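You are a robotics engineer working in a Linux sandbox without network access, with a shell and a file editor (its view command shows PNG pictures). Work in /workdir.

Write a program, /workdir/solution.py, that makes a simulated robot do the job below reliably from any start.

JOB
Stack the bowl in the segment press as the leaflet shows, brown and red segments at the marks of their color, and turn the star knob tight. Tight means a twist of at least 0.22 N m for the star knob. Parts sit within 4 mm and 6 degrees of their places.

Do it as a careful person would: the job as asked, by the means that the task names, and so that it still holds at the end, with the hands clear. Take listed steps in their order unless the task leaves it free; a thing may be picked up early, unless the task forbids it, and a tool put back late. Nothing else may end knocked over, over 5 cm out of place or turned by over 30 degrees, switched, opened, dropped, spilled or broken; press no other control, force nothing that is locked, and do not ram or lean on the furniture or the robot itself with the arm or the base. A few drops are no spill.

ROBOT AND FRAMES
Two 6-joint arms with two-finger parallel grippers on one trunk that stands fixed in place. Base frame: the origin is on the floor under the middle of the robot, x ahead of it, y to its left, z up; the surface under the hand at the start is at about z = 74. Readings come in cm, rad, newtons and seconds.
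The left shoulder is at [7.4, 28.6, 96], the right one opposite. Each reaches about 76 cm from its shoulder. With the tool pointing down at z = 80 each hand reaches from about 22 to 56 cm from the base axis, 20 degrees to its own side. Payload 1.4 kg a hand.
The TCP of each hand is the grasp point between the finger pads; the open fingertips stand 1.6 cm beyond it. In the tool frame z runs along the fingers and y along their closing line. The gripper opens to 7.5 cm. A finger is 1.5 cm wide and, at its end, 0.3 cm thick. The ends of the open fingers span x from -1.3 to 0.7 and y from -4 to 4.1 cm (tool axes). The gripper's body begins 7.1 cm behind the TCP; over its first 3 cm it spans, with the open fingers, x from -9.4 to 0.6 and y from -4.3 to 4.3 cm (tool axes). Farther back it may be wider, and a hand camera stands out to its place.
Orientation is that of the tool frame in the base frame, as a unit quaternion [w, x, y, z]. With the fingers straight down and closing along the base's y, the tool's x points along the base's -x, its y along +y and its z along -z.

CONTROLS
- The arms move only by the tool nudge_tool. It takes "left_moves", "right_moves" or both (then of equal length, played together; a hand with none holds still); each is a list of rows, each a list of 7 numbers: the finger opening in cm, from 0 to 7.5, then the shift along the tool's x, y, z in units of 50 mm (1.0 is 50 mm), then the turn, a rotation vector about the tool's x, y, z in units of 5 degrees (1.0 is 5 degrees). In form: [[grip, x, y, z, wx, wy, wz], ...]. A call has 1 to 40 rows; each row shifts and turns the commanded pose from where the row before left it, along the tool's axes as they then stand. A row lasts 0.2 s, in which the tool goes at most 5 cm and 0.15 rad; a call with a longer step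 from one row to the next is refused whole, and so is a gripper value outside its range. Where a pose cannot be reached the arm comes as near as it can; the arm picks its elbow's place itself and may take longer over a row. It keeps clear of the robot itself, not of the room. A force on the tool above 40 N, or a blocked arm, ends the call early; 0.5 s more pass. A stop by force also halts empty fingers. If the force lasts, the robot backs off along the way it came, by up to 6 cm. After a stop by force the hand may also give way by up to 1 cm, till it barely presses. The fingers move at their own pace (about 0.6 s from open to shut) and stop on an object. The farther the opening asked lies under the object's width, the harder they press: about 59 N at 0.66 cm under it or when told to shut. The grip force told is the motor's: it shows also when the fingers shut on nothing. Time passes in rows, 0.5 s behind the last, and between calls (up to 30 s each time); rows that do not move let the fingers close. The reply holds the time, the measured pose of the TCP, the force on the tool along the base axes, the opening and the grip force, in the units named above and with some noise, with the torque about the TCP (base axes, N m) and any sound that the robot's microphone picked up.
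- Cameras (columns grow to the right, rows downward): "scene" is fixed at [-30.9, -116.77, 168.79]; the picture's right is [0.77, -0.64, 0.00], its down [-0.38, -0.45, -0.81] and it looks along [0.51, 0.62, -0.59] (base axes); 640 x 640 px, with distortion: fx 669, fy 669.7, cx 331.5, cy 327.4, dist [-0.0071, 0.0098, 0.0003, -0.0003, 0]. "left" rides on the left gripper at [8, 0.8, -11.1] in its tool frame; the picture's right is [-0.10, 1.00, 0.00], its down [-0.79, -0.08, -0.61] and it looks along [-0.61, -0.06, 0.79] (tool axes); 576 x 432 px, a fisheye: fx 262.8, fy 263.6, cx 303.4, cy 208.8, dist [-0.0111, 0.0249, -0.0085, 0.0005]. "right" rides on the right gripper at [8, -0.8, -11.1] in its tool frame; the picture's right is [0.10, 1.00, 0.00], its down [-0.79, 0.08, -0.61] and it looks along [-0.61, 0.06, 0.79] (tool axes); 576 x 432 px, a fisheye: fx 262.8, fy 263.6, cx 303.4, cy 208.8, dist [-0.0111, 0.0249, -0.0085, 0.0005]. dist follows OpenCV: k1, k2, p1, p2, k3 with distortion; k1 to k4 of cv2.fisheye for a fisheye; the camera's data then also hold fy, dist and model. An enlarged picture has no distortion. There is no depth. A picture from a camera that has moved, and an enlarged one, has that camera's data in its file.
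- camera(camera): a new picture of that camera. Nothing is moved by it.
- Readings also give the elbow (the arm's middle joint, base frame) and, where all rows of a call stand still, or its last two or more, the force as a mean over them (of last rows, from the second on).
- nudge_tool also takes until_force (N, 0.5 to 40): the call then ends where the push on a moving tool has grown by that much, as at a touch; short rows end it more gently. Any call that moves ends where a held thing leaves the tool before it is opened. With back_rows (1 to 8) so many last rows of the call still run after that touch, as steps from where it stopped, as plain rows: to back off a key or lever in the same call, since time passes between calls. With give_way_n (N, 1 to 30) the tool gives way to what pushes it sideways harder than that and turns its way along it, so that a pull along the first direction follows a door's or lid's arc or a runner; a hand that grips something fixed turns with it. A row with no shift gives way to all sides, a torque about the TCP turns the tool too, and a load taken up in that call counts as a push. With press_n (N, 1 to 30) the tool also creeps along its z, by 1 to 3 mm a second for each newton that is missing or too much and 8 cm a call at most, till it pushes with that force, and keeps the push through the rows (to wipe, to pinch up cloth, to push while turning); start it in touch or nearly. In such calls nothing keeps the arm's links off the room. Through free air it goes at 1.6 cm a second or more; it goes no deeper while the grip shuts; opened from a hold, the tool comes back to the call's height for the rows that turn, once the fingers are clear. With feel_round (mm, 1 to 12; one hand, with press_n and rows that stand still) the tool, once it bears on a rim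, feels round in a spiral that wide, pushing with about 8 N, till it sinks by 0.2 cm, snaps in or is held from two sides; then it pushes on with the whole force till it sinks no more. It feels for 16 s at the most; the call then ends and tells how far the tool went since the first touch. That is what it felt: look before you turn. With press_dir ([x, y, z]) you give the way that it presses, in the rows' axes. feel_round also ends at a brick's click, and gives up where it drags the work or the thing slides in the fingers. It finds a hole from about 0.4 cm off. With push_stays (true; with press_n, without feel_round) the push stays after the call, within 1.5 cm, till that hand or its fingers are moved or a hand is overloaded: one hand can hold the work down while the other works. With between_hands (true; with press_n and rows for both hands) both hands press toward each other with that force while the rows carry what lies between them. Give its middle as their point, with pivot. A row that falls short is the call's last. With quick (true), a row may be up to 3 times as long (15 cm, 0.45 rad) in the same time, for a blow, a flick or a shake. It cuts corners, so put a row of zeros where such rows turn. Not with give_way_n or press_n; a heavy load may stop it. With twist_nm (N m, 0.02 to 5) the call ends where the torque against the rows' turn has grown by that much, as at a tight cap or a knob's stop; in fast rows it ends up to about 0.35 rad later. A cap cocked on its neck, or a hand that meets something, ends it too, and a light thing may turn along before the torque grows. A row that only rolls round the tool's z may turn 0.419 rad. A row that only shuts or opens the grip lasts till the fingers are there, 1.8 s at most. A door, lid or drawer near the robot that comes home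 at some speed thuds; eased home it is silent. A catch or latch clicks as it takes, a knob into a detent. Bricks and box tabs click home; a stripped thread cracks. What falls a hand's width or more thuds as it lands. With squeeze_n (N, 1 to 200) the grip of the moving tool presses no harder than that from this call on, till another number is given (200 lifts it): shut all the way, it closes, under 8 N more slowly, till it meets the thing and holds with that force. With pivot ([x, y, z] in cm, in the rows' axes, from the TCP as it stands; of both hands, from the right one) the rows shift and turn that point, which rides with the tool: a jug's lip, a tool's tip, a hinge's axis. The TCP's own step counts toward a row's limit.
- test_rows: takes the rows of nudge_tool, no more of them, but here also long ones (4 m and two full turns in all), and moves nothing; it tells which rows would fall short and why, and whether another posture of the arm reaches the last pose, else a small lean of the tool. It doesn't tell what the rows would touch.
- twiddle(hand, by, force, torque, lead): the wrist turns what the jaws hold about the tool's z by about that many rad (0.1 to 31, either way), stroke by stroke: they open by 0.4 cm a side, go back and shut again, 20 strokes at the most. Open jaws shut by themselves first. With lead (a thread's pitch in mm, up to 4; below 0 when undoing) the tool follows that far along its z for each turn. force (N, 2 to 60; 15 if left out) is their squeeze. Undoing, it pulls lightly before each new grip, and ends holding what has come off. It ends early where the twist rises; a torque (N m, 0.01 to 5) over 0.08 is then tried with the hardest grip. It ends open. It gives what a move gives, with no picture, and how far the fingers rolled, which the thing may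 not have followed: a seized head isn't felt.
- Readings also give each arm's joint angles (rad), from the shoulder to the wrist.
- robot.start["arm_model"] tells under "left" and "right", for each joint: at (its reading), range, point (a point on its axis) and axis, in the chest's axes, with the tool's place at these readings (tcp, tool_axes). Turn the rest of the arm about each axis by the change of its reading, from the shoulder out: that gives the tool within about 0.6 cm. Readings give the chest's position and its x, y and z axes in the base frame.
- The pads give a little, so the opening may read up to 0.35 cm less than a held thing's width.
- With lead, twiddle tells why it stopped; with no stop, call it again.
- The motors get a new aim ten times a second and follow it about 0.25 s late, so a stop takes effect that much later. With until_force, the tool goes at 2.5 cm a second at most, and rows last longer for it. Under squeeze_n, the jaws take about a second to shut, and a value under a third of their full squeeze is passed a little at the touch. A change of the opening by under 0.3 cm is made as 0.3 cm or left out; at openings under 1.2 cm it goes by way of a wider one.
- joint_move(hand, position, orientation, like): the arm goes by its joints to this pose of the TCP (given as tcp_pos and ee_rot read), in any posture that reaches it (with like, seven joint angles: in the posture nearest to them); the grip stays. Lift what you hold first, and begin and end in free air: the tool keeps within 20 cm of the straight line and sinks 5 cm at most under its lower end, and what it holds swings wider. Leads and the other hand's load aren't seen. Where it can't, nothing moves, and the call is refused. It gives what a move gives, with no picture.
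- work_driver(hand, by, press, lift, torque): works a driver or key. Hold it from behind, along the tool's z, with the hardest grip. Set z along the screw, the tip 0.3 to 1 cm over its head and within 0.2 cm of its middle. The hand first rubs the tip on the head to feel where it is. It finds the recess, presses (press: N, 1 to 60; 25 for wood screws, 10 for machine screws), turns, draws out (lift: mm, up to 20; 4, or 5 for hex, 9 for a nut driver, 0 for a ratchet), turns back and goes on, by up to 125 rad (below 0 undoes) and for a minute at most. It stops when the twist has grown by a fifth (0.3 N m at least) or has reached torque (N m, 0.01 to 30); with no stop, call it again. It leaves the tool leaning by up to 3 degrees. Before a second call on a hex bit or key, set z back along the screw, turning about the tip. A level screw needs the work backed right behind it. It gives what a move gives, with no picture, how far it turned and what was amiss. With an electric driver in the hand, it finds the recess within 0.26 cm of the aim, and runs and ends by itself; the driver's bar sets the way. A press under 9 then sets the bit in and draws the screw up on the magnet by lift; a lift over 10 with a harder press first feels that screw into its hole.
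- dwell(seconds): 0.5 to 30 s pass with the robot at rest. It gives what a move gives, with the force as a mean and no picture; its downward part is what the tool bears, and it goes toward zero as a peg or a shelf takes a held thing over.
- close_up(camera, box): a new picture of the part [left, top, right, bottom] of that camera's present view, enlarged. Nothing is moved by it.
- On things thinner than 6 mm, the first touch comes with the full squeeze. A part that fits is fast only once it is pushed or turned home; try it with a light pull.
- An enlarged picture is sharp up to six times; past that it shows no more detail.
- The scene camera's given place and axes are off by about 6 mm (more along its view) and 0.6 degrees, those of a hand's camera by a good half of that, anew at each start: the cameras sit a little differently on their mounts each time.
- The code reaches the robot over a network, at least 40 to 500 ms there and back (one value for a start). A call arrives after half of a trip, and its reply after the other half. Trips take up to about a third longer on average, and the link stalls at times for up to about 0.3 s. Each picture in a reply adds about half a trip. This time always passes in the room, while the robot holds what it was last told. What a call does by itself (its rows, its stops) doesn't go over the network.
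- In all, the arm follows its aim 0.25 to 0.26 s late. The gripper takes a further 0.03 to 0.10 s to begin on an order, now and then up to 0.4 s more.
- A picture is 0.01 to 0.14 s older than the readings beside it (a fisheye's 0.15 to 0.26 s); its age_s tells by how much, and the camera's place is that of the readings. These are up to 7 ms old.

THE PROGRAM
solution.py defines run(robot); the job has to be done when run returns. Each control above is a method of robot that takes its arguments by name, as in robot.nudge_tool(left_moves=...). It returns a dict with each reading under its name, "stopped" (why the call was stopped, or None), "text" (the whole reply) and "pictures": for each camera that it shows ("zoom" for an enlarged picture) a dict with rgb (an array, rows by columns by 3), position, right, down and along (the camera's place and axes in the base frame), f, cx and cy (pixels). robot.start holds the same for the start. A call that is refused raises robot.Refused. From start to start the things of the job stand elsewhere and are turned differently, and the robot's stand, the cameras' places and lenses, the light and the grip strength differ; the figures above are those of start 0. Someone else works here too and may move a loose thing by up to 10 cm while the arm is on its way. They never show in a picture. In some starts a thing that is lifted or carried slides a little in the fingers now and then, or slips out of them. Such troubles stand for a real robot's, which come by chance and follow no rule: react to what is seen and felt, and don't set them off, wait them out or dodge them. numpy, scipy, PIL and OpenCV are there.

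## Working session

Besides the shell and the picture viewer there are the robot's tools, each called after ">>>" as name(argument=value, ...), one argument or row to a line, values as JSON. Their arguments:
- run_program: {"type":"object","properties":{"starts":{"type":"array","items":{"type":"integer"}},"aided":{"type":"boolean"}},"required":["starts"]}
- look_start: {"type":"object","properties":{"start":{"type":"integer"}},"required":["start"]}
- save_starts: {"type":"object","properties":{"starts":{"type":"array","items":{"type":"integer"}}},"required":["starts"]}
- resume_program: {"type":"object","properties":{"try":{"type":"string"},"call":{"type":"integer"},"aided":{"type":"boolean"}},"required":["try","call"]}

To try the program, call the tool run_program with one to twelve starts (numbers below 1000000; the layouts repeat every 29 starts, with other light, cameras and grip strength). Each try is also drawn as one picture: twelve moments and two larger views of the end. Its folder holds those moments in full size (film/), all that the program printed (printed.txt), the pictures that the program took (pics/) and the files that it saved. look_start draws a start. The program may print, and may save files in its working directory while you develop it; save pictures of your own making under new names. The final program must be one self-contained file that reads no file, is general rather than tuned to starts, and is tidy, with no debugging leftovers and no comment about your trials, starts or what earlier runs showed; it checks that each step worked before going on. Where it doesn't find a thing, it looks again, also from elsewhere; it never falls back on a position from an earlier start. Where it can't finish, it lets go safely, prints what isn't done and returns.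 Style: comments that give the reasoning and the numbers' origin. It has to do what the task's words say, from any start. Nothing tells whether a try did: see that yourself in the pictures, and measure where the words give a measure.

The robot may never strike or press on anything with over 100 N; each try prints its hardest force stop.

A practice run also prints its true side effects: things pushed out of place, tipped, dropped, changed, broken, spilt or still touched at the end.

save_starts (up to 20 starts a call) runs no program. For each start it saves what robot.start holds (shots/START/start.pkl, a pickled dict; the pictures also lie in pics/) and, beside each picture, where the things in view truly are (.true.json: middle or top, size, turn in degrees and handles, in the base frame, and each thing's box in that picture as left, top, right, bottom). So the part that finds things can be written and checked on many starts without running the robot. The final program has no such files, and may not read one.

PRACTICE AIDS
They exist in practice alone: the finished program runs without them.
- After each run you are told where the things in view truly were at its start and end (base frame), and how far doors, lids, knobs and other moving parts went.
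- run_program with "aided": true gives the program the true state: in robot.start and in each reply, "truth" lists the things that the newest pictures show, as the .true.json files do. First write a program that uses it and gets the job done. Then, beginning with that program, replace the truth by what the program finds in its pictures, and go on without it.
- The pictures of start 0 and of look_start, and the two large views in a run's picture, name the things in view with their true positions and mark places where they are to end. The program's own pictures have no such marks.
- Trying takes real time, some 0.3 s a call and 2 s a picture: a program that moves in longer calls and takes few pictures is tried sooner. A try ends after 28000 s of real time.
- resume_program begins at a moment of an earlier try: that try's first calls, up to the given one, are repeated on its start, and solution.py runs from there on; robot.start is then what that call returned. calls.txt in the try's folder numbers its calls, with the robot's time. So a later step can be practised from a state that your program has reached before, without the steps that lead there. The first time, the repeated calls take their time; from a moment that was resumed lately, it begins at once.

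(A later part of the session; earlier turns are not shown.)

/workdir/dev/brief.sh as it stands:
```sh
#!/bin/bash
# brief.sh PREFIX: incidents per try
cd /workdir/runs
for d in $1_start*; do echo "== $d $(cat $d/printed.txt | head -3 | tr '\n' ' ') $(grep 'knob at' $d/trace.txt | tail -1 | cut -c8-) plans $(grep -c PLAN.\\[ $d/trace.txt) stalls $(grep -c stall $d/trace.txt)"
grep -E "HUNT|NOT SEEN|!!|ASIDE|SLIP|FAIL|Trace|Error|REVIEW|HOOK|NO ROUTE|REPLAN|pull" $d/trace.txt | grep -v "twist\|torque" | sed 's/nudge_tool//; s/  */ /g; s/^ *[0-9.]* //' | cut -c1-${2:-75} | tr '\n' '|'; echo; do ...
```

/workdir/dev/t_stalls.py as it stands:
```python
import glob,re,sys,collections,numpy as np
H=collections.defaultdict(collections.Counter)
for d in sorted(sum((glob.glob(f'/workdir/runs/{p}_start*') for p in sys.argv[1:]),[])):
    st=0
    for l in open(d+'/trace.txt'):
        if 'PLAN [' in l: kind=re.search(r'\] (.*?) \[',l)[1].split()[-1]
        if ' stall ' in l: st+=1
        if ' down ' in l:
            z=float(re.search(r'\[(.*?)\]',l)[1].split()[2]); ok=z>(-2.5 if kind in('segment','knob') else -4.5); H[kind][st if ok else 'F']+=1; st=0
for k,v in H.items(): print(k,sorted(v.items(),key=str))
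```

>>> run_program(
  starts=[148,290,296,298,300,302,304,306,308,309,311,315],
  aided=true,
)

```text
start 148: the program ran to its end; ended at 1660 s after 917 calls; force stops 0; side effects: none; picture: runs/036_start148/film.png
truly, at the start (base frame, cm): segment press middle [28.7, -20.0, 83.3], turned -90.0 degrees; maple segment middle [20.7, -3.1, 76.6], turned -65.0 degrees; walnut segment middle [20.0, 13.4, 76.6], turned 50.0 degrees; maple segment middle [20.1, 2.6, 76.6], turned -121.0 degrees; padauk segment middle [23.1, 27.9, 75.1], turned 2.0 degrees; maple segment middle [27.7, -5.0, 76.6], turned -89.0 degrees; walnut segment middle [27.7, 8.6, 76.6], turned -93.0 degrees; maple segment middle [27.7, 1.8, 76.6], turned -86.0 degrees; padauk segment middle [27.7, 15.4, 76.6], turned -90.0 degrees; maple segment middle [34.4, -2.5, 76.6], turned 161.0 degrees; walnut segment middle [33.9, 8.6, 76.6], turned -87.0 degrees; maple segment middle [34.9, 3.5, 76.6], turned 0.0 degrees; padauk segment middle [32.4, 21.5, 76.6], turned -154.0 degrees; centering spider middle [51.6, 4.7, 79.0], turned 138.0 degrees; large walnut ring middle [27.3, -40.0, 76.4], turned -90.0 degrees; middle maple ring middle [35.1, -60.9, 76.4], turned -165.0 degrees
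truly, at the end (base frame, cm): segment press middle [28.7, -20.0, 83.3], turned -90.0 degrees; maple segment middle [32.0, -14.3, 79.1], turned -31.0 degrees; walnut segment middle [23.0, -16.7, 79.1], turned 60.0 degrees; maple segment middle [22.0, -20.0, 79.1], turned 90.0 degrees; padauk segment middle [34.4, -23.4, 79.1], turned 59.0 degrees; maple segment middle [31.9, -25.8, 79.1], turned -150.0 degrees; walnut segment middle [28.6, -26.7, 79.1], turned 180.0 degrees; maple segment middle [25.3, -25.7, 79.1], turned 150.0 degrees; padauk segment middle [28.7, -13.4, 79.1], turned -1.0 degrees; maple segment middle [35.3, -20.1, 79.1], turned -90.0 degrees; walnut segment middle [34.4, -16.8, 79.1], turned -60.0 degrees; maple segment middle [25.4, -14.3, 79.1], turned 30.0 degrees; padauk segment middle [22.9, -23.3, 79.1], turned 120.0 degrees; centering spider middle [27.6, -19.5, 82.1], turned 150.0 degrees; large walnut ring middle [28.7, -20.0, 81.1], turned -1.0 degrees; middle maple ring middle [28.6, -20.0, 83.0], turned 148.0 degrees

start 290: the program ran to its end; ended at 1850 s after 976 calls; force stops 0; side effects: none; picture: runs/036_start290/film.png
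truly, at the start (base frame, cm): segment press middle [38.7, -20.0, 83.3], turned -90.0 degrees; maple segment middle [31.5, -5.0, 76.6], turned -95.0 degrees; walnut segment middle [31.5, 8.6, 76.6], turned -88.0 degrees; maple segment middle [31.5, 1.8, 76.6], turned -92.0 degrees; padauk segment middle [26.0, 25.8, 75.5], turned -153.0 degrees; maple segment middle [37.7, -5.0, 76.6], turned -89.0 degrees; walnut segment middle [39.1, 9.6, 76.6], turned 113.0 degrees; maple segment middle [37.7, 1.8, 76.6], turned -86.0 degrees; padauk segment middle [36.2, 19.8, 76.6], turned -17.0 degrees; maple segment middle [43.9, -5.0, 76.6], turned -94.0 degrees; walnut segment middle [43.9, 8.6, 76.6], turned -87.0 degrees; maple segment middle [43.9, 1.8, 76.6], turned -91.0 degrees; padauk segment middle [41.8, 17.2, 76.6], turned 99.0 degrees; centering spider middle [53.4, 2.5, 79.0], turned 40.0 degrees; large walnut ring middle [37.3, -40.0, 76.4], turned -90.0 degrees; middle maple ring middle [45.4, -59.5, 76.4], turned -35.0 degrees
truly, at the end (base frame, cm): segment press middle [38.7, -20.0, 83.3], turned -90.0 degrees; maple segment middle [45.4, -20.1, 79.1], turned -90.0 degrees; walnut segment middle [38.7, -26.6, 79.1], turned 180.0 degrees; maple segment middle [35.4, -14.2, 79.1], turned 30.0 degrees; padauk segment middle [44.4, -23.4, 79.1], turned -120.0 degrees; maple segment middle [35.3, -25.7, 79.1], turned 150.0 degrees; walnut segment middle [33.0, -16.7, 79.1], turned 60.0 degrees; maple segment middle [42.0, -25.8, 79.1], turned -150.0 degrees; padauk segment middle [38.8, -13.4, 79.1], turned 0.0 degrees; maple segment middle [32.1, -19.9, 79.1], turned 90.0 degrees; walnut segment middle [44.4, -16.7, 79.1], turned -60.0 degrees; maple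 segment middle [42.1, -14.3, 79.1], turned -30.0 degrees; padauk segment middle [33.0, -23.3, 79.1], turned 119.0 degrees; centering spider middle [37.8, -19.4, 82.2], turned 149.0 degrees; large walnut ring middle [38.7, -20.1, 81.1], turned -1.0 degrees; middle maple ring middle [38.9, -19.9, 83.0], turned -91.0 degrees

start 296: the program ran to its end; ended at 2117 s after 953 calls; force stops 0; side effects: none; picture: runs/036_start296/film.png
truly, at the start (base frame, cm): segment press middle [38.7, -20.0, 83.3], turned -90.0 degrees; maple segment middle [25.4, -4.9, 75.2], turned 127.0 degrees; walnut segment middle [31.5, 8.6, 76.6], turned -88.0 degrees; maple segment middle [30.8, 2.7, 76.6], turned 58.0 degrees; padauk segment middle [28.6, 15.1, 76.6], turned 130.0 degrees; maple segment middle [36.4, -6.0, 76.6], turned 168.0 degrees; walnut segment middle [36.2, 9.9, 76.6], turned -141.0 degrees; maple segment middle [37.7, 1.8, 76.6], turned -86.0 degrees; padauk segment middle [37.9, 21.8, 76.6], turned -88.0 degrees; maple segment middle [45.5, -3.7, 76.6], turned 144.0 degrees; walnut segment middle [43.9, 8.6, 76.6], turned -87.0 degrees; maple segment middle [43.9, 1.8, 76.6], turned -91.0 degrees; padauk segment middle [43.9, 15.4, 76.6], turned -95.0 degrees; centering spider middle [52.7, 11.9, 79.0], turned -25.0 degrees; large walnut ring middle [37.3, -40.0, 76.4], turned -90.0 degrees; middle maple ring middle [49.8, -64.2, 76.2], turned -115.0 degrees
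truly, at the end (base frame, cm): segment press middle [38.7, -20.0, 83.3], turned -90.0 degrees; maple segment middle [42.0, -14.3, 79.1], turned 150.0 degrees; walnut segment middle [38.7, -26.6, 79.1], turned 179.0 degrees; maple segment middle [35.4, -14.2, 79.1], turned 30.0 degrees; padauk segment middle [44.4, -23.4, 79.1], turned -120.0 degrees; maple segment middle [45.3, -20.0, 79.1], turned -90.0 degrees; walnut segment middle [44.5, -16.8, 79.1], turned -60.0 degrees; maple segment middle [42.0, -25.8, 79.1], turned -151.0 degrees; padauk segment middle [33.0, -23.3, 79.1], turned 120.0 degrees; maple segment middle [32.1, -20.0, 79.1], turned 90.0 degrees; walnut segment middle [33.0, -16.6, 79.1], turned 60.0 degrees; maple segment middle [35.4, -25.7, 79.1], turned 150.0 degrees; padauk segment middle [38.8, -13.4, 79.1], turned 0.0 degrees; centering spider middle [38.7, -21.2, 82.1], turned -90.0 degrees; large walnut ring middle [38.7, -20.2, 81.1], turned -2.0 degrees; middle maple ring middle [38.8, -20.0, 83.0], turned -61.0 degrees

start 298: the program ran to its end; ended at 1829 s after 997 calls; force stops 0; side effects: none; picture: runs/036_start298/film.png
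truly, at the start (base frame, cm): segment press middle [46.9, -19.9, 83.3], turned -90.0 degrees; maple segment middle [42.1, -6.9, 76.6], turned -93.0 degrees; walnut segment middle [39.9, 8.7, 76.6], turned -88.0 degrees; maple segment middle [39.9, 1.9, 76.6], turned -92.0 degrees; padauk segment middle [38.9, 26.1, 75.2], turned 7.0 degrees; maple segment middle [46.0, -4.9, 76.6], turned -89.0 degrees; walnut segment middle [45.0, 10.6, 76.6], turned 176.0 degrees; maple segment middle [46.1, 1.9, 76.6], turned -86.0 degrees; padauk segment middle [46.9, 16.8, 76.6], turned -61.0 degrees; maple segment middle [52.2, -5.0, 76.6], turned -94.0 degrees; walnut segment middle [52.3, 8.6, 76.6], turned -87.0 degrees; maple segment middle [52.3, 1.8, 76.6], turned -91.0 degrees; padauk segment middle [52.8, 18.0, 76.6], turned 105.0 degrees; centering spider middle [71.6, -20.1, 79.0], turned 179.0 degrees; large walnut ring middle [45.4, -39.9, 76.4], turned -90.0 degrees; middle maple ring middle [53.8, -61.7, 76.4], turned -101.0 degrees
truly, at the end (base frame, cm): segment press middle [46.9, -19.9, 83.3], turned -90.0 degrees; maple segment middle [53.5, -20.0, 79.1], turned -90.0 degrees; walnut segment middle [46.9, -26.5, 79.1], turned 179.0 degrees; maple segment middle [40.3, -19.8, 79.1], turned 89.0 degrees; padauk segment middle [52.6, -23.3, 79.1], turned -121.0 degrees; maple segment middle [43.7, -14.2, 79.1], turned 29.0 degrees; walnut segment middle [41.2, -16.6, 79.1], turned 58.0 degrees; maple segment middle [43.5, -25.6, 79.1], turned 150.0 degrees; padauk segment middle [47.1, -13.3, 79.1], turned -1.0 degrees; maple segment middle [50.2, -25.7, 79.1], turned -151.0 degrees; walnut segment middle [52.7, -16.7, 79.1], turned -61.0 degrees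; maple segment middle [50.3, -14.2, 79.1], turned -31.0 degrees; padauk segment middle [41.2, -23.2, 79.1], turned 119.0 degrees; centering spider middle [46.0, -19.3, 82.1], turned 149.0 degrees; large walnut ring middle [47.1, -19.8, 81.1], turned 119.0 degrees; middle maple ring middle [47.1, -19.9, 83.0], turned -61.0 degrees

start 300: the program ran to its end; ended at 1702 s after 927 calls; force stops 0; side effects: none; picture: runs/036_start300/film.png
truly, at the start (base frame, cm): segment press middle [38.7, -20.0, 83.3], turned -90.0 degrees; maple segment middle [31.5, -5.0, 76.6], turned -95.0 degrees; walnut segment middle [31.5, 8.6, 76.6], turned -88.0 degrees; maple segment middle [26.1, 0.9, 75.2], turned 86.0 degrees; padauk segment middle [37.0, 25.2, 75.5], turned 162.0 degrees; maple segment middle [37.7, -5.0, 76.6], turned -89.0 degrees; walnut segment middle [37.7, 8.6, 76.6], turned -93.0 degrees; maple segment middle [37.7, 1.8, 76.6], turned -86.0 degrees; padauk segment middle [37.3, 16.8, 76.6], turned 72.0 degrees; maple segment middle [43.9, -5.0, 76.6], turned -94.0 degrees; walnut segment middle [43.4, 6.9, 76.6], turned 30.0 degrees; maple segment middle [43.9, 1.8, 76.6], turned -91.0 degrees; padauk segment middle [50.2, 25.6, 75.2], turned -8.0 degrees; centering spider middle [59.3, 0.8, 79.0], turned 91.0 degrees; large walnut ring middle [37.3, -40.0, 76.4], turned -90.0 degrees; middle maple ring middle [45.0, -55.5, 76.4], turned -90.0 degrees
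truly, at the end (base frame, cm): segment press middle [38.7, -20.0, 83.3], turned -90.0 degrees; maple segment middle [32.1, -19.9, 79.1], turned 90.0 degrees; walnut segment middle [38.6, -26.6, 79.1], turned 180.0 degrees; maple segment middle [42.0, -14.3, 79.1], turned 149.0 degrees; padauk segment middle [32.9, -23.3, 79.1], turned 119.0 degrees; maple segment middle [35.4, -25.7, 79.1], turned 150.0 degrees; walnut segment middle [44.4, -16.8, 79.1], turned -60.0 degrees; maple segment middle [41.9, -25.8, 79.1], turned -150.0 degrees; padauk segment middle [38.8, -13.4, 79.1], turned 0.0 degrees; maple segment middle [45.3, -20.0, 79.1], turned -90.0 degrees; walnut segment middle [33.0, -16.6, 79.1], turned 59.0 degrees; maple segment middle [35.4, -14.2, 79.1], turned 30.0 degrees; padauk segment middle [44.4, -23.4, 79.1], turned -120.0 degrees; centering spider middle [39.7, -19.5, 82.1], turned 30.0 degrees; large walnut ring middle [38.8, -20.0, 81.1], turned 59.0 degrees; middle maple ring middle [38.7, -20.0, 83.0], turned -151.0 degrees

start 302: the program ran to its end; ended at 1537 s after 951 calls; force stops 0; side effects: none; picture: runs/036_start302/film.png
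truly, at the start (base frame, cm): segment press middle [32.9, -17.9, 83.3], turned -90.0 degrees; maple segment middle [26.0, -3.9, 76.6], turned 165.0 degrees; walnut segment middle [25.5, 10.7, 76.6], turned -88.0 degrees; maple segment middle [27.3, 5.3, 76.6], turned 70.0 degrees; padauk segment middle [29.4, 24.1, 76.6], turned 134.0 degrees; maple segment middle [31.8, -2.9, 76.6], turned -89.0 degrees; walnut segment middle [31.7, 10.7, 76.6], turned -93.0 degrees; maple segment middle [33.0, 2.4, 76.6], turned 27.0 degrees; padauk segment middle [31.7, 17.5, 76.6], turned -90.0 degrees; maple segment middle [38.0, -2.8, 76.6], turned -94.0 degrees; walnut segment middle [37.9, 10.8, 76.6], turned -87.0 degrees; maple segment middle [38.0, 4.0, 76.6], turned -91.0 degrees; padauk segment middle [37.9, 21.5, 76.6], turned 44.0 degrees; centering spider middle [50.1, 2.0, 79.0], turned -92.0 degrees; large walnut ring middle [31.7, -37.9, 76.4], turned -90.0 degrees; middle maple ring middle [39.0, -58.7, 76.4], turned -111.0 degrees
truly, at the end (base frame, cm): segment press middle [32.9, -18.0, 83.3], turned -90.0 degrees; maple segment middle [36.3, -12.3, 79.1], turned -30.0 degrees; walnut segment middle [32.8, -24.6, 79.1], turned -180.0 degrees; maple segment middle [29.6, -12.2, 79.1], turned 30.0 degrees; padauk segment middle [27.2, -21.2, 79.1], turned 120.0 degrees; maple segment middle [39.5, -18.0, 79.1], turned -90.0 degrees; walnut segment middle [38.7, -14.7, 79.1], turned -60.0 degrees; maple segment middle [26.3, -17.9, 79.1], turned 90.0 degrees; padauk segment middle [32.9, -11.3, 79.1], turned 0.0 degrees; maple segment middle [36.2, -23.8, 79.1], turned -150.0 degrees; walnut segment middle [27.2, -14.6, 79.1], turned 60.0 degrees;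 maple segment middle [29.6, -23.6, 79.1], turned 150.0 degrees; padauk segment middle [38.6, -21.4, 79.1], turned -120.0 degrees; centering spider middle [31.9, -17.4, 82.1], turned 150.0 degrees; large walnut ring middle [33.0, -18.1, 81.1], turned -30.0 degrees; middle maple ring middle [33.0, -17.9, 83.0], turned -150.0 degrees

start 304: the program ran to its end; ended at 1562 s after 906 calls; force stops 0; side effects: none; picture: runs/036_start304/film.png
truly, at the start (base frame, cm): segment press middle [33.7, -25.0, 83.3], turned -90.0 degrees; maple segment middle [20.8, -11.1, 75.5], turned -63.0 degrees; walnut segment middle [26.5, 3.6, 76.6], turned -88.0 degrees; maple segment middle [26.5, -3.2, 76.6], turned -92.0 degrees; padauk segment middle [29.7, 15.8, 76.6], turned -9.0 degrees; maple segment middle [32.7, -10.0, 76.6], turned -89.0 degrees; walnut segment middle [32.7, 3.6, 76.6], turned -93.0 degrees; maple segment middle [32.7, -3.2, 76.6], turned -86.0 degrees; padauk segment middle [32.7, 10.4, 76.6], turned -90.0 degrees; maple segment middle [38.9, -10.0, 76.6], turned -94.0 degrees; walnut segment middle [37.4, 7.4, 76.6], turned -180.0 degrees; maple segment middle [37.9, -1.6, 76.6], turned -103.0 degrees; padauk segment middle [37.3, 13.4, 76.6], turned -140.0 degrees; centering spider middle [53.1, -2.7, 79.0], turned 136.0 degrees; large walnut ring middle [32.3, -45.0, 76.4], turned -90.0 degrees; middle maple ring middle [40.0, -60.5, 76.4], turned -90.0 degrees
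truly, at the end (base frame, cm): segment press middle [33.7, -25.0, 83.3], turned -90.0 degrees; maple segment middle [30.4, -19.3, 79.1], turned -151.0 degrees; walnut segment middle [33.6, -31.6, 79.1], turned 180.0 degrees; maple segment middle [37.1, -19.3, 79.1], turned -30.0 degrees; padauk segment middle [28.0, -28.2, 79.1], turned 120.0 degrees; maple segment middle [27.1, -24.9, 79.1], turned 90.0 degrees; walnut segment middle [39.4, -21.7, 79.1], turned -61.0 degrees; maple segment middle [30.3, -30.7, 79.1], turned 150.0 degrees; padauk segment middle [39.4, -28.3, 79.1], turned -121.0 degrees; maple segment middle [40.3, -25.0, 79.1], turned -90.0 degrees; walnut segment middle [28.0, -21.6, 79.1], turned 59.0 degrees; maple segment middle [36.9, -30.8, 79.1], turned -150.0 degrees; padauk segment middle [33.8, -18.3, 79.1], turned 0.0 degrees; centering spider middle [34.7, -24.4, 82.1], turned 30.0 degrees; large walnut ring middle [33.8, -25.0, 81.1], turned -2.0 degrees; middle maple ring middle [33.7, -25.0, 83.0], turned -121.0 degrees

start 306: the program ran to its end; ended at 1536 s after 867 calls; force stops 0; side effects: none; picture: runs/036_start306/film.png
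truly, at the start (base frame, cm): segment press middle [38.7, -20.0, 83.3], turned -90.0 degrees; maple segment middle [29.9, -6.6, 76.6], turned 77.0 degrees; walnut segment middle [30.0, 9.8, 76.6], turned -157.0 degrees; maple segment middle [25.9, 4.3, 75.2], turned -114.0 degrees; padauk segment middle [25.5, 16.7, 75.5], turned -112.0 degrees; maple segment middle [37.7, -5.0, 76.6], turned -89.0 degrees; walnut segment middle [36.9, 13.9, 76.6], turned 46.0 degrees; maple segment middle [37.7, 1.8, 76.6], turned -86.0 degrees; padauk segment middle [35.5, 21.9, 76.6], turned -156.0 degrees; maple segment middle [43.3, -3.1, 76.6], turned -5.0 degrees; walnut segment middle [43.9, 8.6, 76.6], turned -87.0 degrees; maple segment middle [41.9, 2.0, 76.6], turned 85.0 degrees; padauk segment middle [44.0, 20.8, 76.6], turned 14.0 degrees; centering spider middle [56.7, 3.0, 79.0], turned 161.0 degrees; large walnut ring middle [29.8, -39.3, 76.4], turned 174.0 degrees; middle maple ring middle [45.0, -55.5, 76.4], turned -90.0 degrees
truly, at the end (base frame, cm): segment press middle [38.7, -20.0, 83.3], turned -90.0 degrees; maple segment middle [45.3, -20.0, 79.1], turned -90.0 degrees; walnut segment middle [38.6, -26.6, 79.1], turned 180.0 degrees; maple segment middle [35.3, -25.7, 79.1], turned -30.0 degrees; padauk segment middle [44.4, -23.3, 79.1], turned -121.0 degrees; maple segment middle [32.1, -19.9, 79.1], turned 90.0 degrees; walnut segment middle [33.0, -16.7, 79.1], turned 60.0 degrees; maple segment middle [42.0, -25.8, 79.1], turned -150.0 degrees; padauk segment middle [33.0, -23.3, 79.1], turned 119.0 degrees; maple segment middle [35.4, -14.2, 79.1], turned 30.0 degrees; walnut segment middle [44.4, -16.8, 79.1], turned -60.0 degrees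; maple segment middle [42.0, -14.3, 79.1], turned -29.0 degrees; padauk segment middle [38.7, -13.4, 79.1], turned 0.0 degrees; centering spider middle [38.7, -21.2, 82.1], turned -90.0 degrees; large walnut ring middle [38.6, -20.0, 81.1], turned -92.0 degrees; middle maple ring middle [38.8, -20.0, 83.0], turned -148.0 degrees

start 308: the program ran to its end; ended at 1734 s after 1011 calls; force stops 0; side effects: none; picture: runs/036_start308/film.png
truly, at the start (base frame, cm): segment press middle [43.7, -20.0, 83.3], turned -90.0 degrees; maple segment middle [36.5, -5.0, 76.6], turned -95.0 degrees; walnut segment middle [37.3, 7.6, 76.6], turned 84.0 degrees; maple segment middle [30.7, 5.2, 75.2], turned 75.0 degrees; padauk segment middle [38.8, 22.6, 76.6], turned -91.0 degrees; maple segment middle [42.7, -5.0, 76.6], turned -89.0 degrees; walnut segment middle [42.7, 8.6, 76.6], turned -93.0 degrees; maple segment middle [42.7, 1.8, 76.6], turned -86.0 degrees; padauk segment middle [45.1, 19.8, 76.6], turned -140.0 degrees; maple segment middle [48.9, -5.0, 76.6], turned -94.0 degrees; walnut segment middle [47.9, 7.4, 76.6], turned -75.0 degrees; maple segment middle [48.7, 0.4, 76.6], turned 127.0 degrees; padauk segment middle [50.9, 26.0, 75.5], turned 173.0 degrees; centering spider middle [60.0, 14.6, 79.0], turned -176.0 degrees; large walnut ring middle [42.3, -40.0, 76.4], turned -90.0 degrees; middle maple ring middle [48.0, -64.1, 76.2], turned 1.0 degrees
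truly, at the end (base frame, cm): segment press middle [43.7, -20.0, 83.3], turned -90.0 degrees; maple segment middle [37.1, -19.9, 79.1], turned 90.0 degrees; walnut segment middle [38.0, -16.7, 79.1], turned 60.0 degrees; maple segment middle [47.0, -14.3, 79.1], turned -31.0 degrees; padauk segment middle [37.9, -23.3, 79.1], turned 120.0 degrees; maple segment middle [47.0, -25.7, 79.1], turned -150.0 degrees; walnut segment middle [43.7, -26.6, 79.1], turned -179.0 degrees; maple segment middle [40.3, -25.7, 79.1], turned 150.0 degrees; padauk segment middle [43.7, -13.4, 79.1], turned 0.0 degrees; walnut segment middle [49.4, -16.7, 79.1], turned -60.0 degrees; maple segment middle [40.4, -14.2, 79.1], turned 30.0 degrees; padauk segment middle [49.4, -23.3, 79.1], turned -120.0 degrees; centering spider middle [43.7, -21.1, 82.1], turned -90.0 degrees; large walnut ring middle [43.7, -19.9, 81.1], turned 89.0 degrees; middle maple ring middle [43.7, -20.0, 83.0], turned -30.0 degrees; small padauk ring middle [43.6, -20.1, 84.9], turned 179.0 degrees

start 309: the program ran to its end; ended at 1327 s after 783 calls; force stops 0; side effects: none; picture: runs/036_start309/film.png
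truly, at the start (base frame, cm): segment press middle [37.0, 29.4, 83.3], turned -89.0 degrees; maple segment middle [29.6, 44.3, 76.6], turned -94.0 degrees; walnut segment middle [29.1, 59.4, 76.6], turned 167.0 degrees; maple segment middle [29.5, 51.1, 76.6], turned -91.0 degrees; padauk segment middle [29.3, 64.7, 76.6], turned -84.0 degrees; maple segment middle [35.8, 44.4, 76.6], turned -88.0 degrees; walnut segment middle [35.6, 58.0, 76.6], turned -92.0 degrees; maple segment middle [34.2, 53.5, 76.6], turned -174.0 degrees; padauk segment middle [35.5, 64.8, 76.6], turned -89.0 degrees; maple segment middle [42.0, 44.5, 76.6], turned -93.0 degrees; walnut segment middle [43.8, 58.5, 76.6], turned 126.0 degrees; maple segment middle [41.9, 51.3, 76.6], turned -90.0 degrees; padauk segment middle [36.7, 75.8, 75.2], turned -3.0 degrees; centering spider middle [56.6, 47.6, 79.0], turned -29.0 degrees; large walnut ring middle [40.0, 7.1, 76.4], turned -91.0 degrees; middle maple ring middle [42.9, -13.4, 76.4], turned 10.0 degrees
truly, at the end (base frame, cm): segment press middle [37.0, 29.4, 83.3], turned -89.0 degrees; maple segment middle [43.6, 29.4, 79.1], turned -89.0 degrees; walnut segment middle [42.7, 32.7, 79.1], turned -59.0 degrees; maple segment middle [30.4, 29.3, 79.1], turned 91.0 degrees; padauk segment middle [31.3, 26.0, 79.1], turned 121.0 degrees; maple segment middle [33.6, 35.1, 79.1], turned 30.0 degrees; walnut segment middle [37.1, 22.8, 79.1], turned -179.0 degrees; maple segment middle [40.2, 35.2, 79.1], turned -30.0 degrees; padauk segment middle [42.8, 26.1, 79.1], turned -119.0 degrees; maple segment middle [40.4, 23.7, 79.1], turned -149.0 degrees; walnut segment middle [31.2, 32.6, 79.1], turned 61.0 degrees; maple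 segment middle [33.7, 23.6, 79.1], turned 151.0 degrees; padauk segment middle [37.0, 36.0, 79.1], turned 1.0 degrees; centering spider middle [37.0, 28.2, 82.1], turned -89.0 degrees; large walnut ring middle [37.0, 29.4, 81.1], turned -30.0 degrees; middle maple ring middle [37.1, 29.4, 83.0], turned 30.0 degrees

start 311: the program ran to its end; ended at 1593 s after 858 calls; force stops 0; side effects: none; picture: runs/036_start311/film.png
truly, at the start (base frame, cm): segment press middle [36.0, -20.0, 83.3], turned -90.0 degrees; maple segment middle [31.5, -5.0, 76.6], turned -95.0 degrees; walnut segment middle [31.5, 8.6, 76.6], turned -88.0 degrees; maple segment middle [32.9, 3.0, 76.6], turned -137.0 degrees; padauk segment middle [25.8, 17.3, 75.2], turned 43.0 degrees; maple segment middle [37.5, -6.9, 76.6], turned -41.0 degrees; walnut segment middle [39.0, 10.3, 76.6], turned -147.0 degrees; maple segment middle [39.1, 3.6, 76.6], turned -87.0 degrees; padauk segment middle [35.1, 20.0, 76.6], turned -110.0 degrees; maple segment middle [43.9, -5.0, 76.6], turned -94.0 degrees; walnut segment middle [43.9, 8.6, 76.6], turned -87.0 degrees; maple segment middle [43.9, 1.8, 76.6], turned -91.0 degrees; padauk segment middle [45.4, 20.2, 76.6], turned 133.0 degrees; centering spider middle [59.1, -11.2, 79.0], turned -161.0 degrees; large walnut ring middle [37.3, -40.0, 76.4], turned -90.0 degrees; middle maple ring middle [44.5, -62.1, 76.4], turned 3.0 degrees
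truly, at the end (base frame, cm): segment press middle [36.0, -20.0, 83.3], turned -91.0 degrees; maple segment middle [29.4, -19.9, 79.1], turned 89.0 degrees; walnut segment middle [35.9, -26.7, 79.1], turned 179.0 degrees; maple segment middle [42.6, -20.1, 79.1], turned -91.0 degrees; padauk segment middle [41.7, -23.4, 79.1], turned -120.0 degrees; maple segment middle [32.7, -14.2, 79.1], turned 29.0 degrees; walnut segment middle [41.8, -16.8, 79.1], turned -61.0 degrees; maple segment middle [32.6, -25.7, 79.1], turned 150.0 degrees; padauk segment middle [36.1, -13.4, 79.1], turned -1.0 degrees; maple segment middle [39.2, -25.8, 79.1], turned -150.0 degrees; walnut segment middle [30.3, -16.6, 79.1], turned 59.0 degrees; maple segment middle [39.4, -14.3, 79.1], turned -31.0 degrees; padauk segment middle [30.3, -23.3, 79.1], turned 119.0 degrees; centering spider middle [35.0, -19.4, 82.1], turned 149.0 degrees; large walnut ring middle [36.1, -19.9, 81.1], turned 58.0 degrees; middle maple ring middle [36.0, -20.1, 83.0], turned -31.0 degrees

start 315: the program ran to its end; ended at 988 s after 607 calls; force stops 0; side effects: none; picture: runs/036_start315/film.png
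truly, at the start (base frame, cm): segment press middle [30.2, -19.5, 83.3], turned 173.0 degrees; maple segment middle [25.6, -6.2, 76.6], turned -170.0 degrees; walnut segment middle [26.5, 8.6, 76.6], turned -88.0 degrees; maple segment middle [24.1, 1.4, 76.6], turned 140.0 degrees; padauk segment middle [20.5, 18.5, 75.5], turned -124.0 degrees; maple segment middle [32.7, -5.0, 76.6], turned -89.0 degrees; walnut segment middle [32.7, 8.6, 76.6], turned -93.0 degrees; maple segment middle [32.7, 1.8, 76.6], turned -86.0 degrees; padauk segment middle [35.8, 21.5, 76.6], turned 41.0 degrees; maple segment middle [39.9, -4.9, 76.6], turned -2.0 degrees; walnut segment middle [38.9, 8.6, 76.6], turned -87.0 degrees; maple segment middle [37.1, 2.0, 76.6], turned -100.0 degrees; padauk segment middle [40.5, 14.3, 76.6], turned 162.0 degrees; centering spider middle [53.8, 0.6, 79.0], turned 36.0 degrees; large walnut ring middle [32.3, -40.0, 76.4], turned -90.0 degrees; middle maple ring middle [40.0, -55.5, 76.4], turned -90.0 degrees
truly, at the end (base frame, cm): segment press middle [30.2, -19.5, 83.3], turned 173.0 degrees; maple segment middle [24.9, -15.6, 79.1], turned 53.0 degrees; walnut segment middle [32.8, -25.6, 79.1], turned -157.0 degrees; maple segment middle [35.5, -23.5, 79.1], turned -127.0 degrees; padauk segment middle [26.3, -24.8, 79.1], turned -36.0 degrees; maple segment middle [24.1, -22.1, 79.1], turned 114.0 degrees; walnut segment middle [34.2, -14.3, 79.1], turned -37.0 degrees; maple segment middle [31.0, -12.9, 79.1], turned -6.0 degrees; padauk segment middle [27.5, -13.4, 79.1], turned 23.0 degrees; maple segment middle [36.3, -16.9, 79.1], turned -68.0 degrees; walnut segment middle [23.6, -18.8, 79.1], turned 83.0 degrees;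 maple segment middle [29.4, -26.1, 79.1], turned 173.0 degrees; padauk segment middle [36.8, -20.3, 79.1], turned -97.0 degrees; centering spider middle [29.1, -19.4, 82.1], turned 173.0 degrees; large walnut ring middle [30.3, -19.6, 81.1], turned 23.0 degrees; middle maple ring middle [30.2, -19.6, 83.0], turned -97.0 degrees
Stopped: no way was found to bring a padauk ring to the press
Not done: 1 x padauk ring not in the press
Not done: 1 x base disc not in the press
Not done: 1 x washer not in the press
Not done: 1 x star knob not in the press
Not done: the star knob is not tight
```

```bash
cd /workdir/dev; cp -r src src_run036; python3 t_stalls.py 036; ./brief.sh 036 50 | cut -c1-420; echo; tail -22 ../runs/036_start315/trace.txt | cut -c1-170; grep -E " map| press \[" ../runs/036_start315/trace.txt | cut -c1-400
```

```text
segment [('F', 12), (0, 96), (1, 34), (2, 9), (3, 4), (4, 1)]
spider [(0, 11), (1, 1)]
ring [(0, 16), (1, 18), (4, 1)]
disc [(0, 10), (1, 1)]
washer [('F', 2), (0, 8), (1, 2), (2, 1)]
knob [(0, 8), (1, 3)]
== 036_start148  z316 knob at [ -0.   -0.4 162.8] plans 36 stalls 8
z76 REPLAN False|z106 PICK FAILED 4.2|z173 PICK FAILED 4.2|z208 PICK FAILED 2.38|z267 PICK FAILED 5.23|z267 HUNT washer [ 17.3 -54. 75.6] False|z270 PICK FAILED 5.21|z271 PICK FAILED 5.21|z272 PICK FAILED 5.21|z273 PICK FAILED 5.21|z274 PICK FAILED 5.21|z275 PICK FAILED 5.21|z276 PICK FAILED 5.21|z276 HUNT washer [ 16.8 -53.9 75.7] False|
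== 036_start290  z337 knob at [  0.1  -0.6 162.7] plans 25 stalls 21
z71 PICK FAILED 4.22|z87 PICK FAILED 4.22|z214 REPLAN False|z230 REPLAN False|z278 HOOK [ 66.2 -64.1 78.1] [ 0.6 -0.3 -0.7] [-5.|z278 REVIEW padauk ring|
== 036_start296  z313 knob at [ -0.1  -0.6 162.4] plans 30 stalls 11
z43 PICK FAILED 4.21|z46 REPLAN False|z64 REPLAN False|z90 PICK FAILED 4.1|z91 PICK FAILED 4.1|z185 REPLAN False|z185 SET ASIDE|z185 HUNT maple segment [32.1 -3.3 77. ] False|z253 HOOK [ 66.2 -56.9 78.6] [ 0.5 -0.2 -0.8] [-8.|z253 REVIEW padauk ring|z265 PICK FAILED 6.61|
== 036_start298  z325 knob at [  0.5  -0.3 162.7] plans 29 stalls 20
z41 REPLAN False|z64 REPLAN False|z68 REPLAN False|z107 PICK FAILED 4.0|z249 HOOK [ 70.8 -58.8 78.2] [ 0.7 -0.3 -0.6] [-8.|z249 REVIEW padauk ring|z313 !! right hand out of reach, approached as far|
== 036_start300  z307 knob at [ -0.1  -0.4 162.4] plans 29 stalls 12
z35 PICK FAILED 4.22|z35 HUNT walnut segment [37.7 9.3 76.8] False|z48 REPLAN False|z65 REPLAN False|z96 PICK FAILED 4.01|z181 REPLAN False|z248 HOOK [ 67.9 -61.6 78.3] [ 0.7 -0.3 -0.7] [-3.|z248 REVIEW padauk ring|
== 036_start302  z332 knob at [  0.1  -0.2 162.3] plans 21 stalls 24
z227 REPLAN False|
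== 036_start304  z316 knob at [  0.   -0.7 162.7] plans 23 stalls 16
z187 PICK FAILED 4.2|z188 PICK FAILED 4.21|z241 REPLAN False|z277 HUNT star knob None False|
== 036_start306  z297 knob at [  0.    0.2 162.4] plans 27 stalls 5
z36 REPLAN False|z93 PICK FAILED 4.21|z94 PICK FAILED 3.91|z102 HUNT maple segment [24.5 4.9 74.9] False|z207 PRESS NOT SEEN|
== 036_start308  z344 knob at [  0.7  -0.3 161.4] plans 29 stalls 19
z51 REPLAN False|z66 REPLAN False|z79 PICK FAILED 4.21|z251 REPLAN False|z251 SET ASIDE|z251 HUNT maple ring [41.3 8.2 77.9] False|
== 036_start309  z267 knob at [  0.2  -0.2 162.1] plans 23 stalls 5

== 036_start311  z284 knob at [  0.1  -0.4 162.4] plans 32 stalls 5
z59 REPLAN False|z87 PICK FAILED 4.02|z88 PICK FAILED 4.02|z89 PICK FAILED 2.89|z90 PICK FAILED 2.89|z91 PICK FAILED 2.89|z92 PICK FAILED 4.17|z93 PICK FAILED 3.16|z165 REPLAN False|z237 PICK FAILED 5.19|
== 036_start315 Stopped: no way was found to bring a padauk ring to the press Not done: 1 x padauk ring not in the press Not done: 1 x base disc not in the press   plans 19 stalls 9
z217 HOOK False False None|z217 REVIEW padauk ring|z218 REVIEW padauk ring|z219 REVIEW padauk ring|

 896.8 z210 gate [-0.7 -0.4 -6.6 -0.  -0.  -0.1]
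 898.2 z211 gate [ 1.4  0.9 -1.5  0.4 -0.7 -0.1]
 899.5 z212 gate [-0.9 -0.5 -1.   0.2 -0.2 -0.1]
 900.9 z212   step [ 1.2  0.4 -8.9  0.7 -1.1 -0. ] [-1.6  0.1  2.2]
 902.3 z212   step [ 0.9  0.8 -1.5  0.2 -0.2 -0.1] [0.7 1.8 2.4]
 904.3 z212   step [ 1.3  0.6 -0.8  0.3 -0.4  0.2] [-1.   0.3  4. ]
 904.3 z213   stall [ 0.6  0.5 -0.7  0.1 -0.3  0.1]
 904.3 z214 down [ 0.6  0.5 -0.3  0.1 -0.3  0.2]
 904.3 z215 seat [ 0.6  0.5 -0.7  0.1 -0.3  0.2] [-1.   0.3  4. ]
 908.0 z216 LEFT maple ring [ 1.   0.3 -1.2  0.  -0.  -0.1] 0.88 406
 925.2 z217    refit TARGET padauk ring [ 63.4 -60.   75.9] 0.1 [ 23.2  -3.1  11.9  -7.8 -12.  -11.1]
 925.2 z217 HOOK False False None
 925.2 z217 REVIEW padauk ring
 936.7 z218    refit TARGET padauk ring [ 66.5 -68.3  75.4] 0.82 [-1.5  0.6  0.5 -0.4 -0.1 -0.4]
 936.7 z218    level right 3.57 3.32
 936.7 z218 REVIEW padauk ring
 956.3 z219    refit TARGET padauk ring [ 66.3 -68.3  75.4] 0.89 [ 2.   1.  -0.7  0.2  0.   0.6]
 956.3 z219    level right 2.86 2.71
 956.3 z219 REVIEW padauk ring
 969.1 z220    refit TARGET padauk ring [ 66.5 -68.2  75.3] 0.85 [-1.7  1.6  0.6  0.  -0.1  0. ]
 969.1 z220    level right 3.37 3.19
 987.9 z220 END cpu 129.14 wall 1218.53
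  84.3 z21 press [ 30.4 -19.2  75.5] -5.32 board [ 43.4 -18.9] [20.3 43.5]
  84.3 z21 map wr[ 33 -40]t1 mr[ 41 -55]t1 pr[ 63 -60]t15 ss[53  1]t0 bd[ 51 -35]t0 ms[37  3]t0 ms[40 -4]t0 ms[33 -4]t1 ms[32  3]t0 ms[23  2]t1 ms[26 -6]t1 ws[32  9]t0 ws[39 10]t0 ws[25 10]t1 ps[35 23]t0 ps[39 16]t1 ps[20 19]t89 sk[ 26 -65]t4 ww[ 26 -53]t0
 478.1 z103 PLAN [call 283] maple segment [40.  -4.5 76.2] t0 lean 0 pinch 0 right -> seat 30 effort 0 lean 0 cost 10 cpu 64 wall 654
 486.1 z104    refit TARGET maple segment [40.  -4.5 76.2] 0.98 [-2.2  4.1  5.6 -0.1 -0.2  0.1]
 518.2 z117 LEFT maple segment [ 0.5  0.  -0.   0.   0.   0.6] 0.88 91
 518.2 z117 PLAN [call 317] maple segment [32.5 -4.3 76.8] t1 lean 1 pinch 0 right -> seat -150 effort 0 lean 0 cost 10 cpu 66 wall 698
 526.4 z118    refit TARGET maple segment [32.5 -4.3 76.8] 0.97 [-1.1  0.5  1.3  0.4  0.1  0.1]
 572.9 z131 LEFT maple segment [-0.4 -0.6 -0.   0.1  0.  -0.2] 0.89 98
 572.9 z131 PLAN [call 354] maple segment [36.8  2.9 76.8] t1 lean 1 pinch 0 right -> seat -90 effort 0 lean 0 cost 10 cpu 68 wall 755
 586.1 z132    refit TARGET maple segment [36.8  2.9 76.8] 0.96 [-0.7  1.3  2.7  0.3 -0.3  0. ]
 619.5 z142 LEFT maple segment [ 0.  -0.2 -0.  -0.   0.1  0.4] 0.92 93
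 619.5 z142 PLAN [call 385] maple segment [23.4  1.9 77. ] t1 lean 1 pinch 0 right -> seat -30 effort 0 lean 0 cost 10 cpu 70 wall 795
 627.4 z143    refit TARGET maple segment [23.4  1.9 77. ] 0.88 [ 2.9  0.2  0.4 -0.  -0.4 -0.3]
 653.7 z152 LEFT maple segment [ 0.3 -0.1 -0.  -0.1 -0.   0.3] 0.88 95
 653.7 z152 PLAN [call 411] maple segment [32.3  2.7 77. ] t1 lean 9 pinch 0 left -> seat 90 effort 0 lean 10 cost 10 cpu 72 wall 828
 666.1 z153    refit TARGET maple segment [32.3  2.7 77. ] 0.96 [ 3.  -5.2 -4.8 -1.  -0.4 -0.3]
 690.2 z162 LEFT maple segment [-0.2  0.3  0.   0.  -0.1 -0.8] 0.89 93
 690.2 z162 PLAN [call 437] maple segment [25.3 -5.7 76.9] t1 lean 1 pinch 0 left -> [27.7 -1.4] t0 effort 1 lean 0 cost 21 cpu 74 wall 867
 696.1 z163    refit TARGET maple segment [25.3 -5.7 76.9] 0.88 [ 2.8 -2.3 -2.4 -0.4 -0.2 -0.3]
 717.2 z166    refit TARGET maple segment [27.5 -1.5 76.6] 0.96 [ 2.5  1.9  1.4 -0.2  0.2  0.1]
 717.2 z166 PLAN [call 453] maple segment [27.7 -1.3 76.7] t0 lean 0 pinch 0 right -> seat 150 effort 0 lean 0 cost 10 cpu 74 wall 890
 731.0 z167    refit TARGET maple segment [27.7 -1.3 76.7] 0.96 [-2.3  4.2  2.5  1.3 -0.3  0.4]
 755.2 z175 LEFT maple segment [-0.5  0.6 -0.1 -0.2  0.1  0.4] 0.92 91
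 869.6 z204 PLAN [call 564] maple ring [ 40.9 -55.3  76.4] t1 lean 9 pinch 0 right -> seat 0 effort 0 lean 10 cost 11 cpu 81 wall 1083
 877.6 z205    refit TARGET maple ring [ 40.9 -55.3  76.4] 0.8 [ 2.2 -0.3  1.8 -0.9 -0.2 -0.1]
 908.0 z216 LEFT maple ring [ 1.   0.3 -1.2  0.  -0.  -0.1] 0.88 406
```

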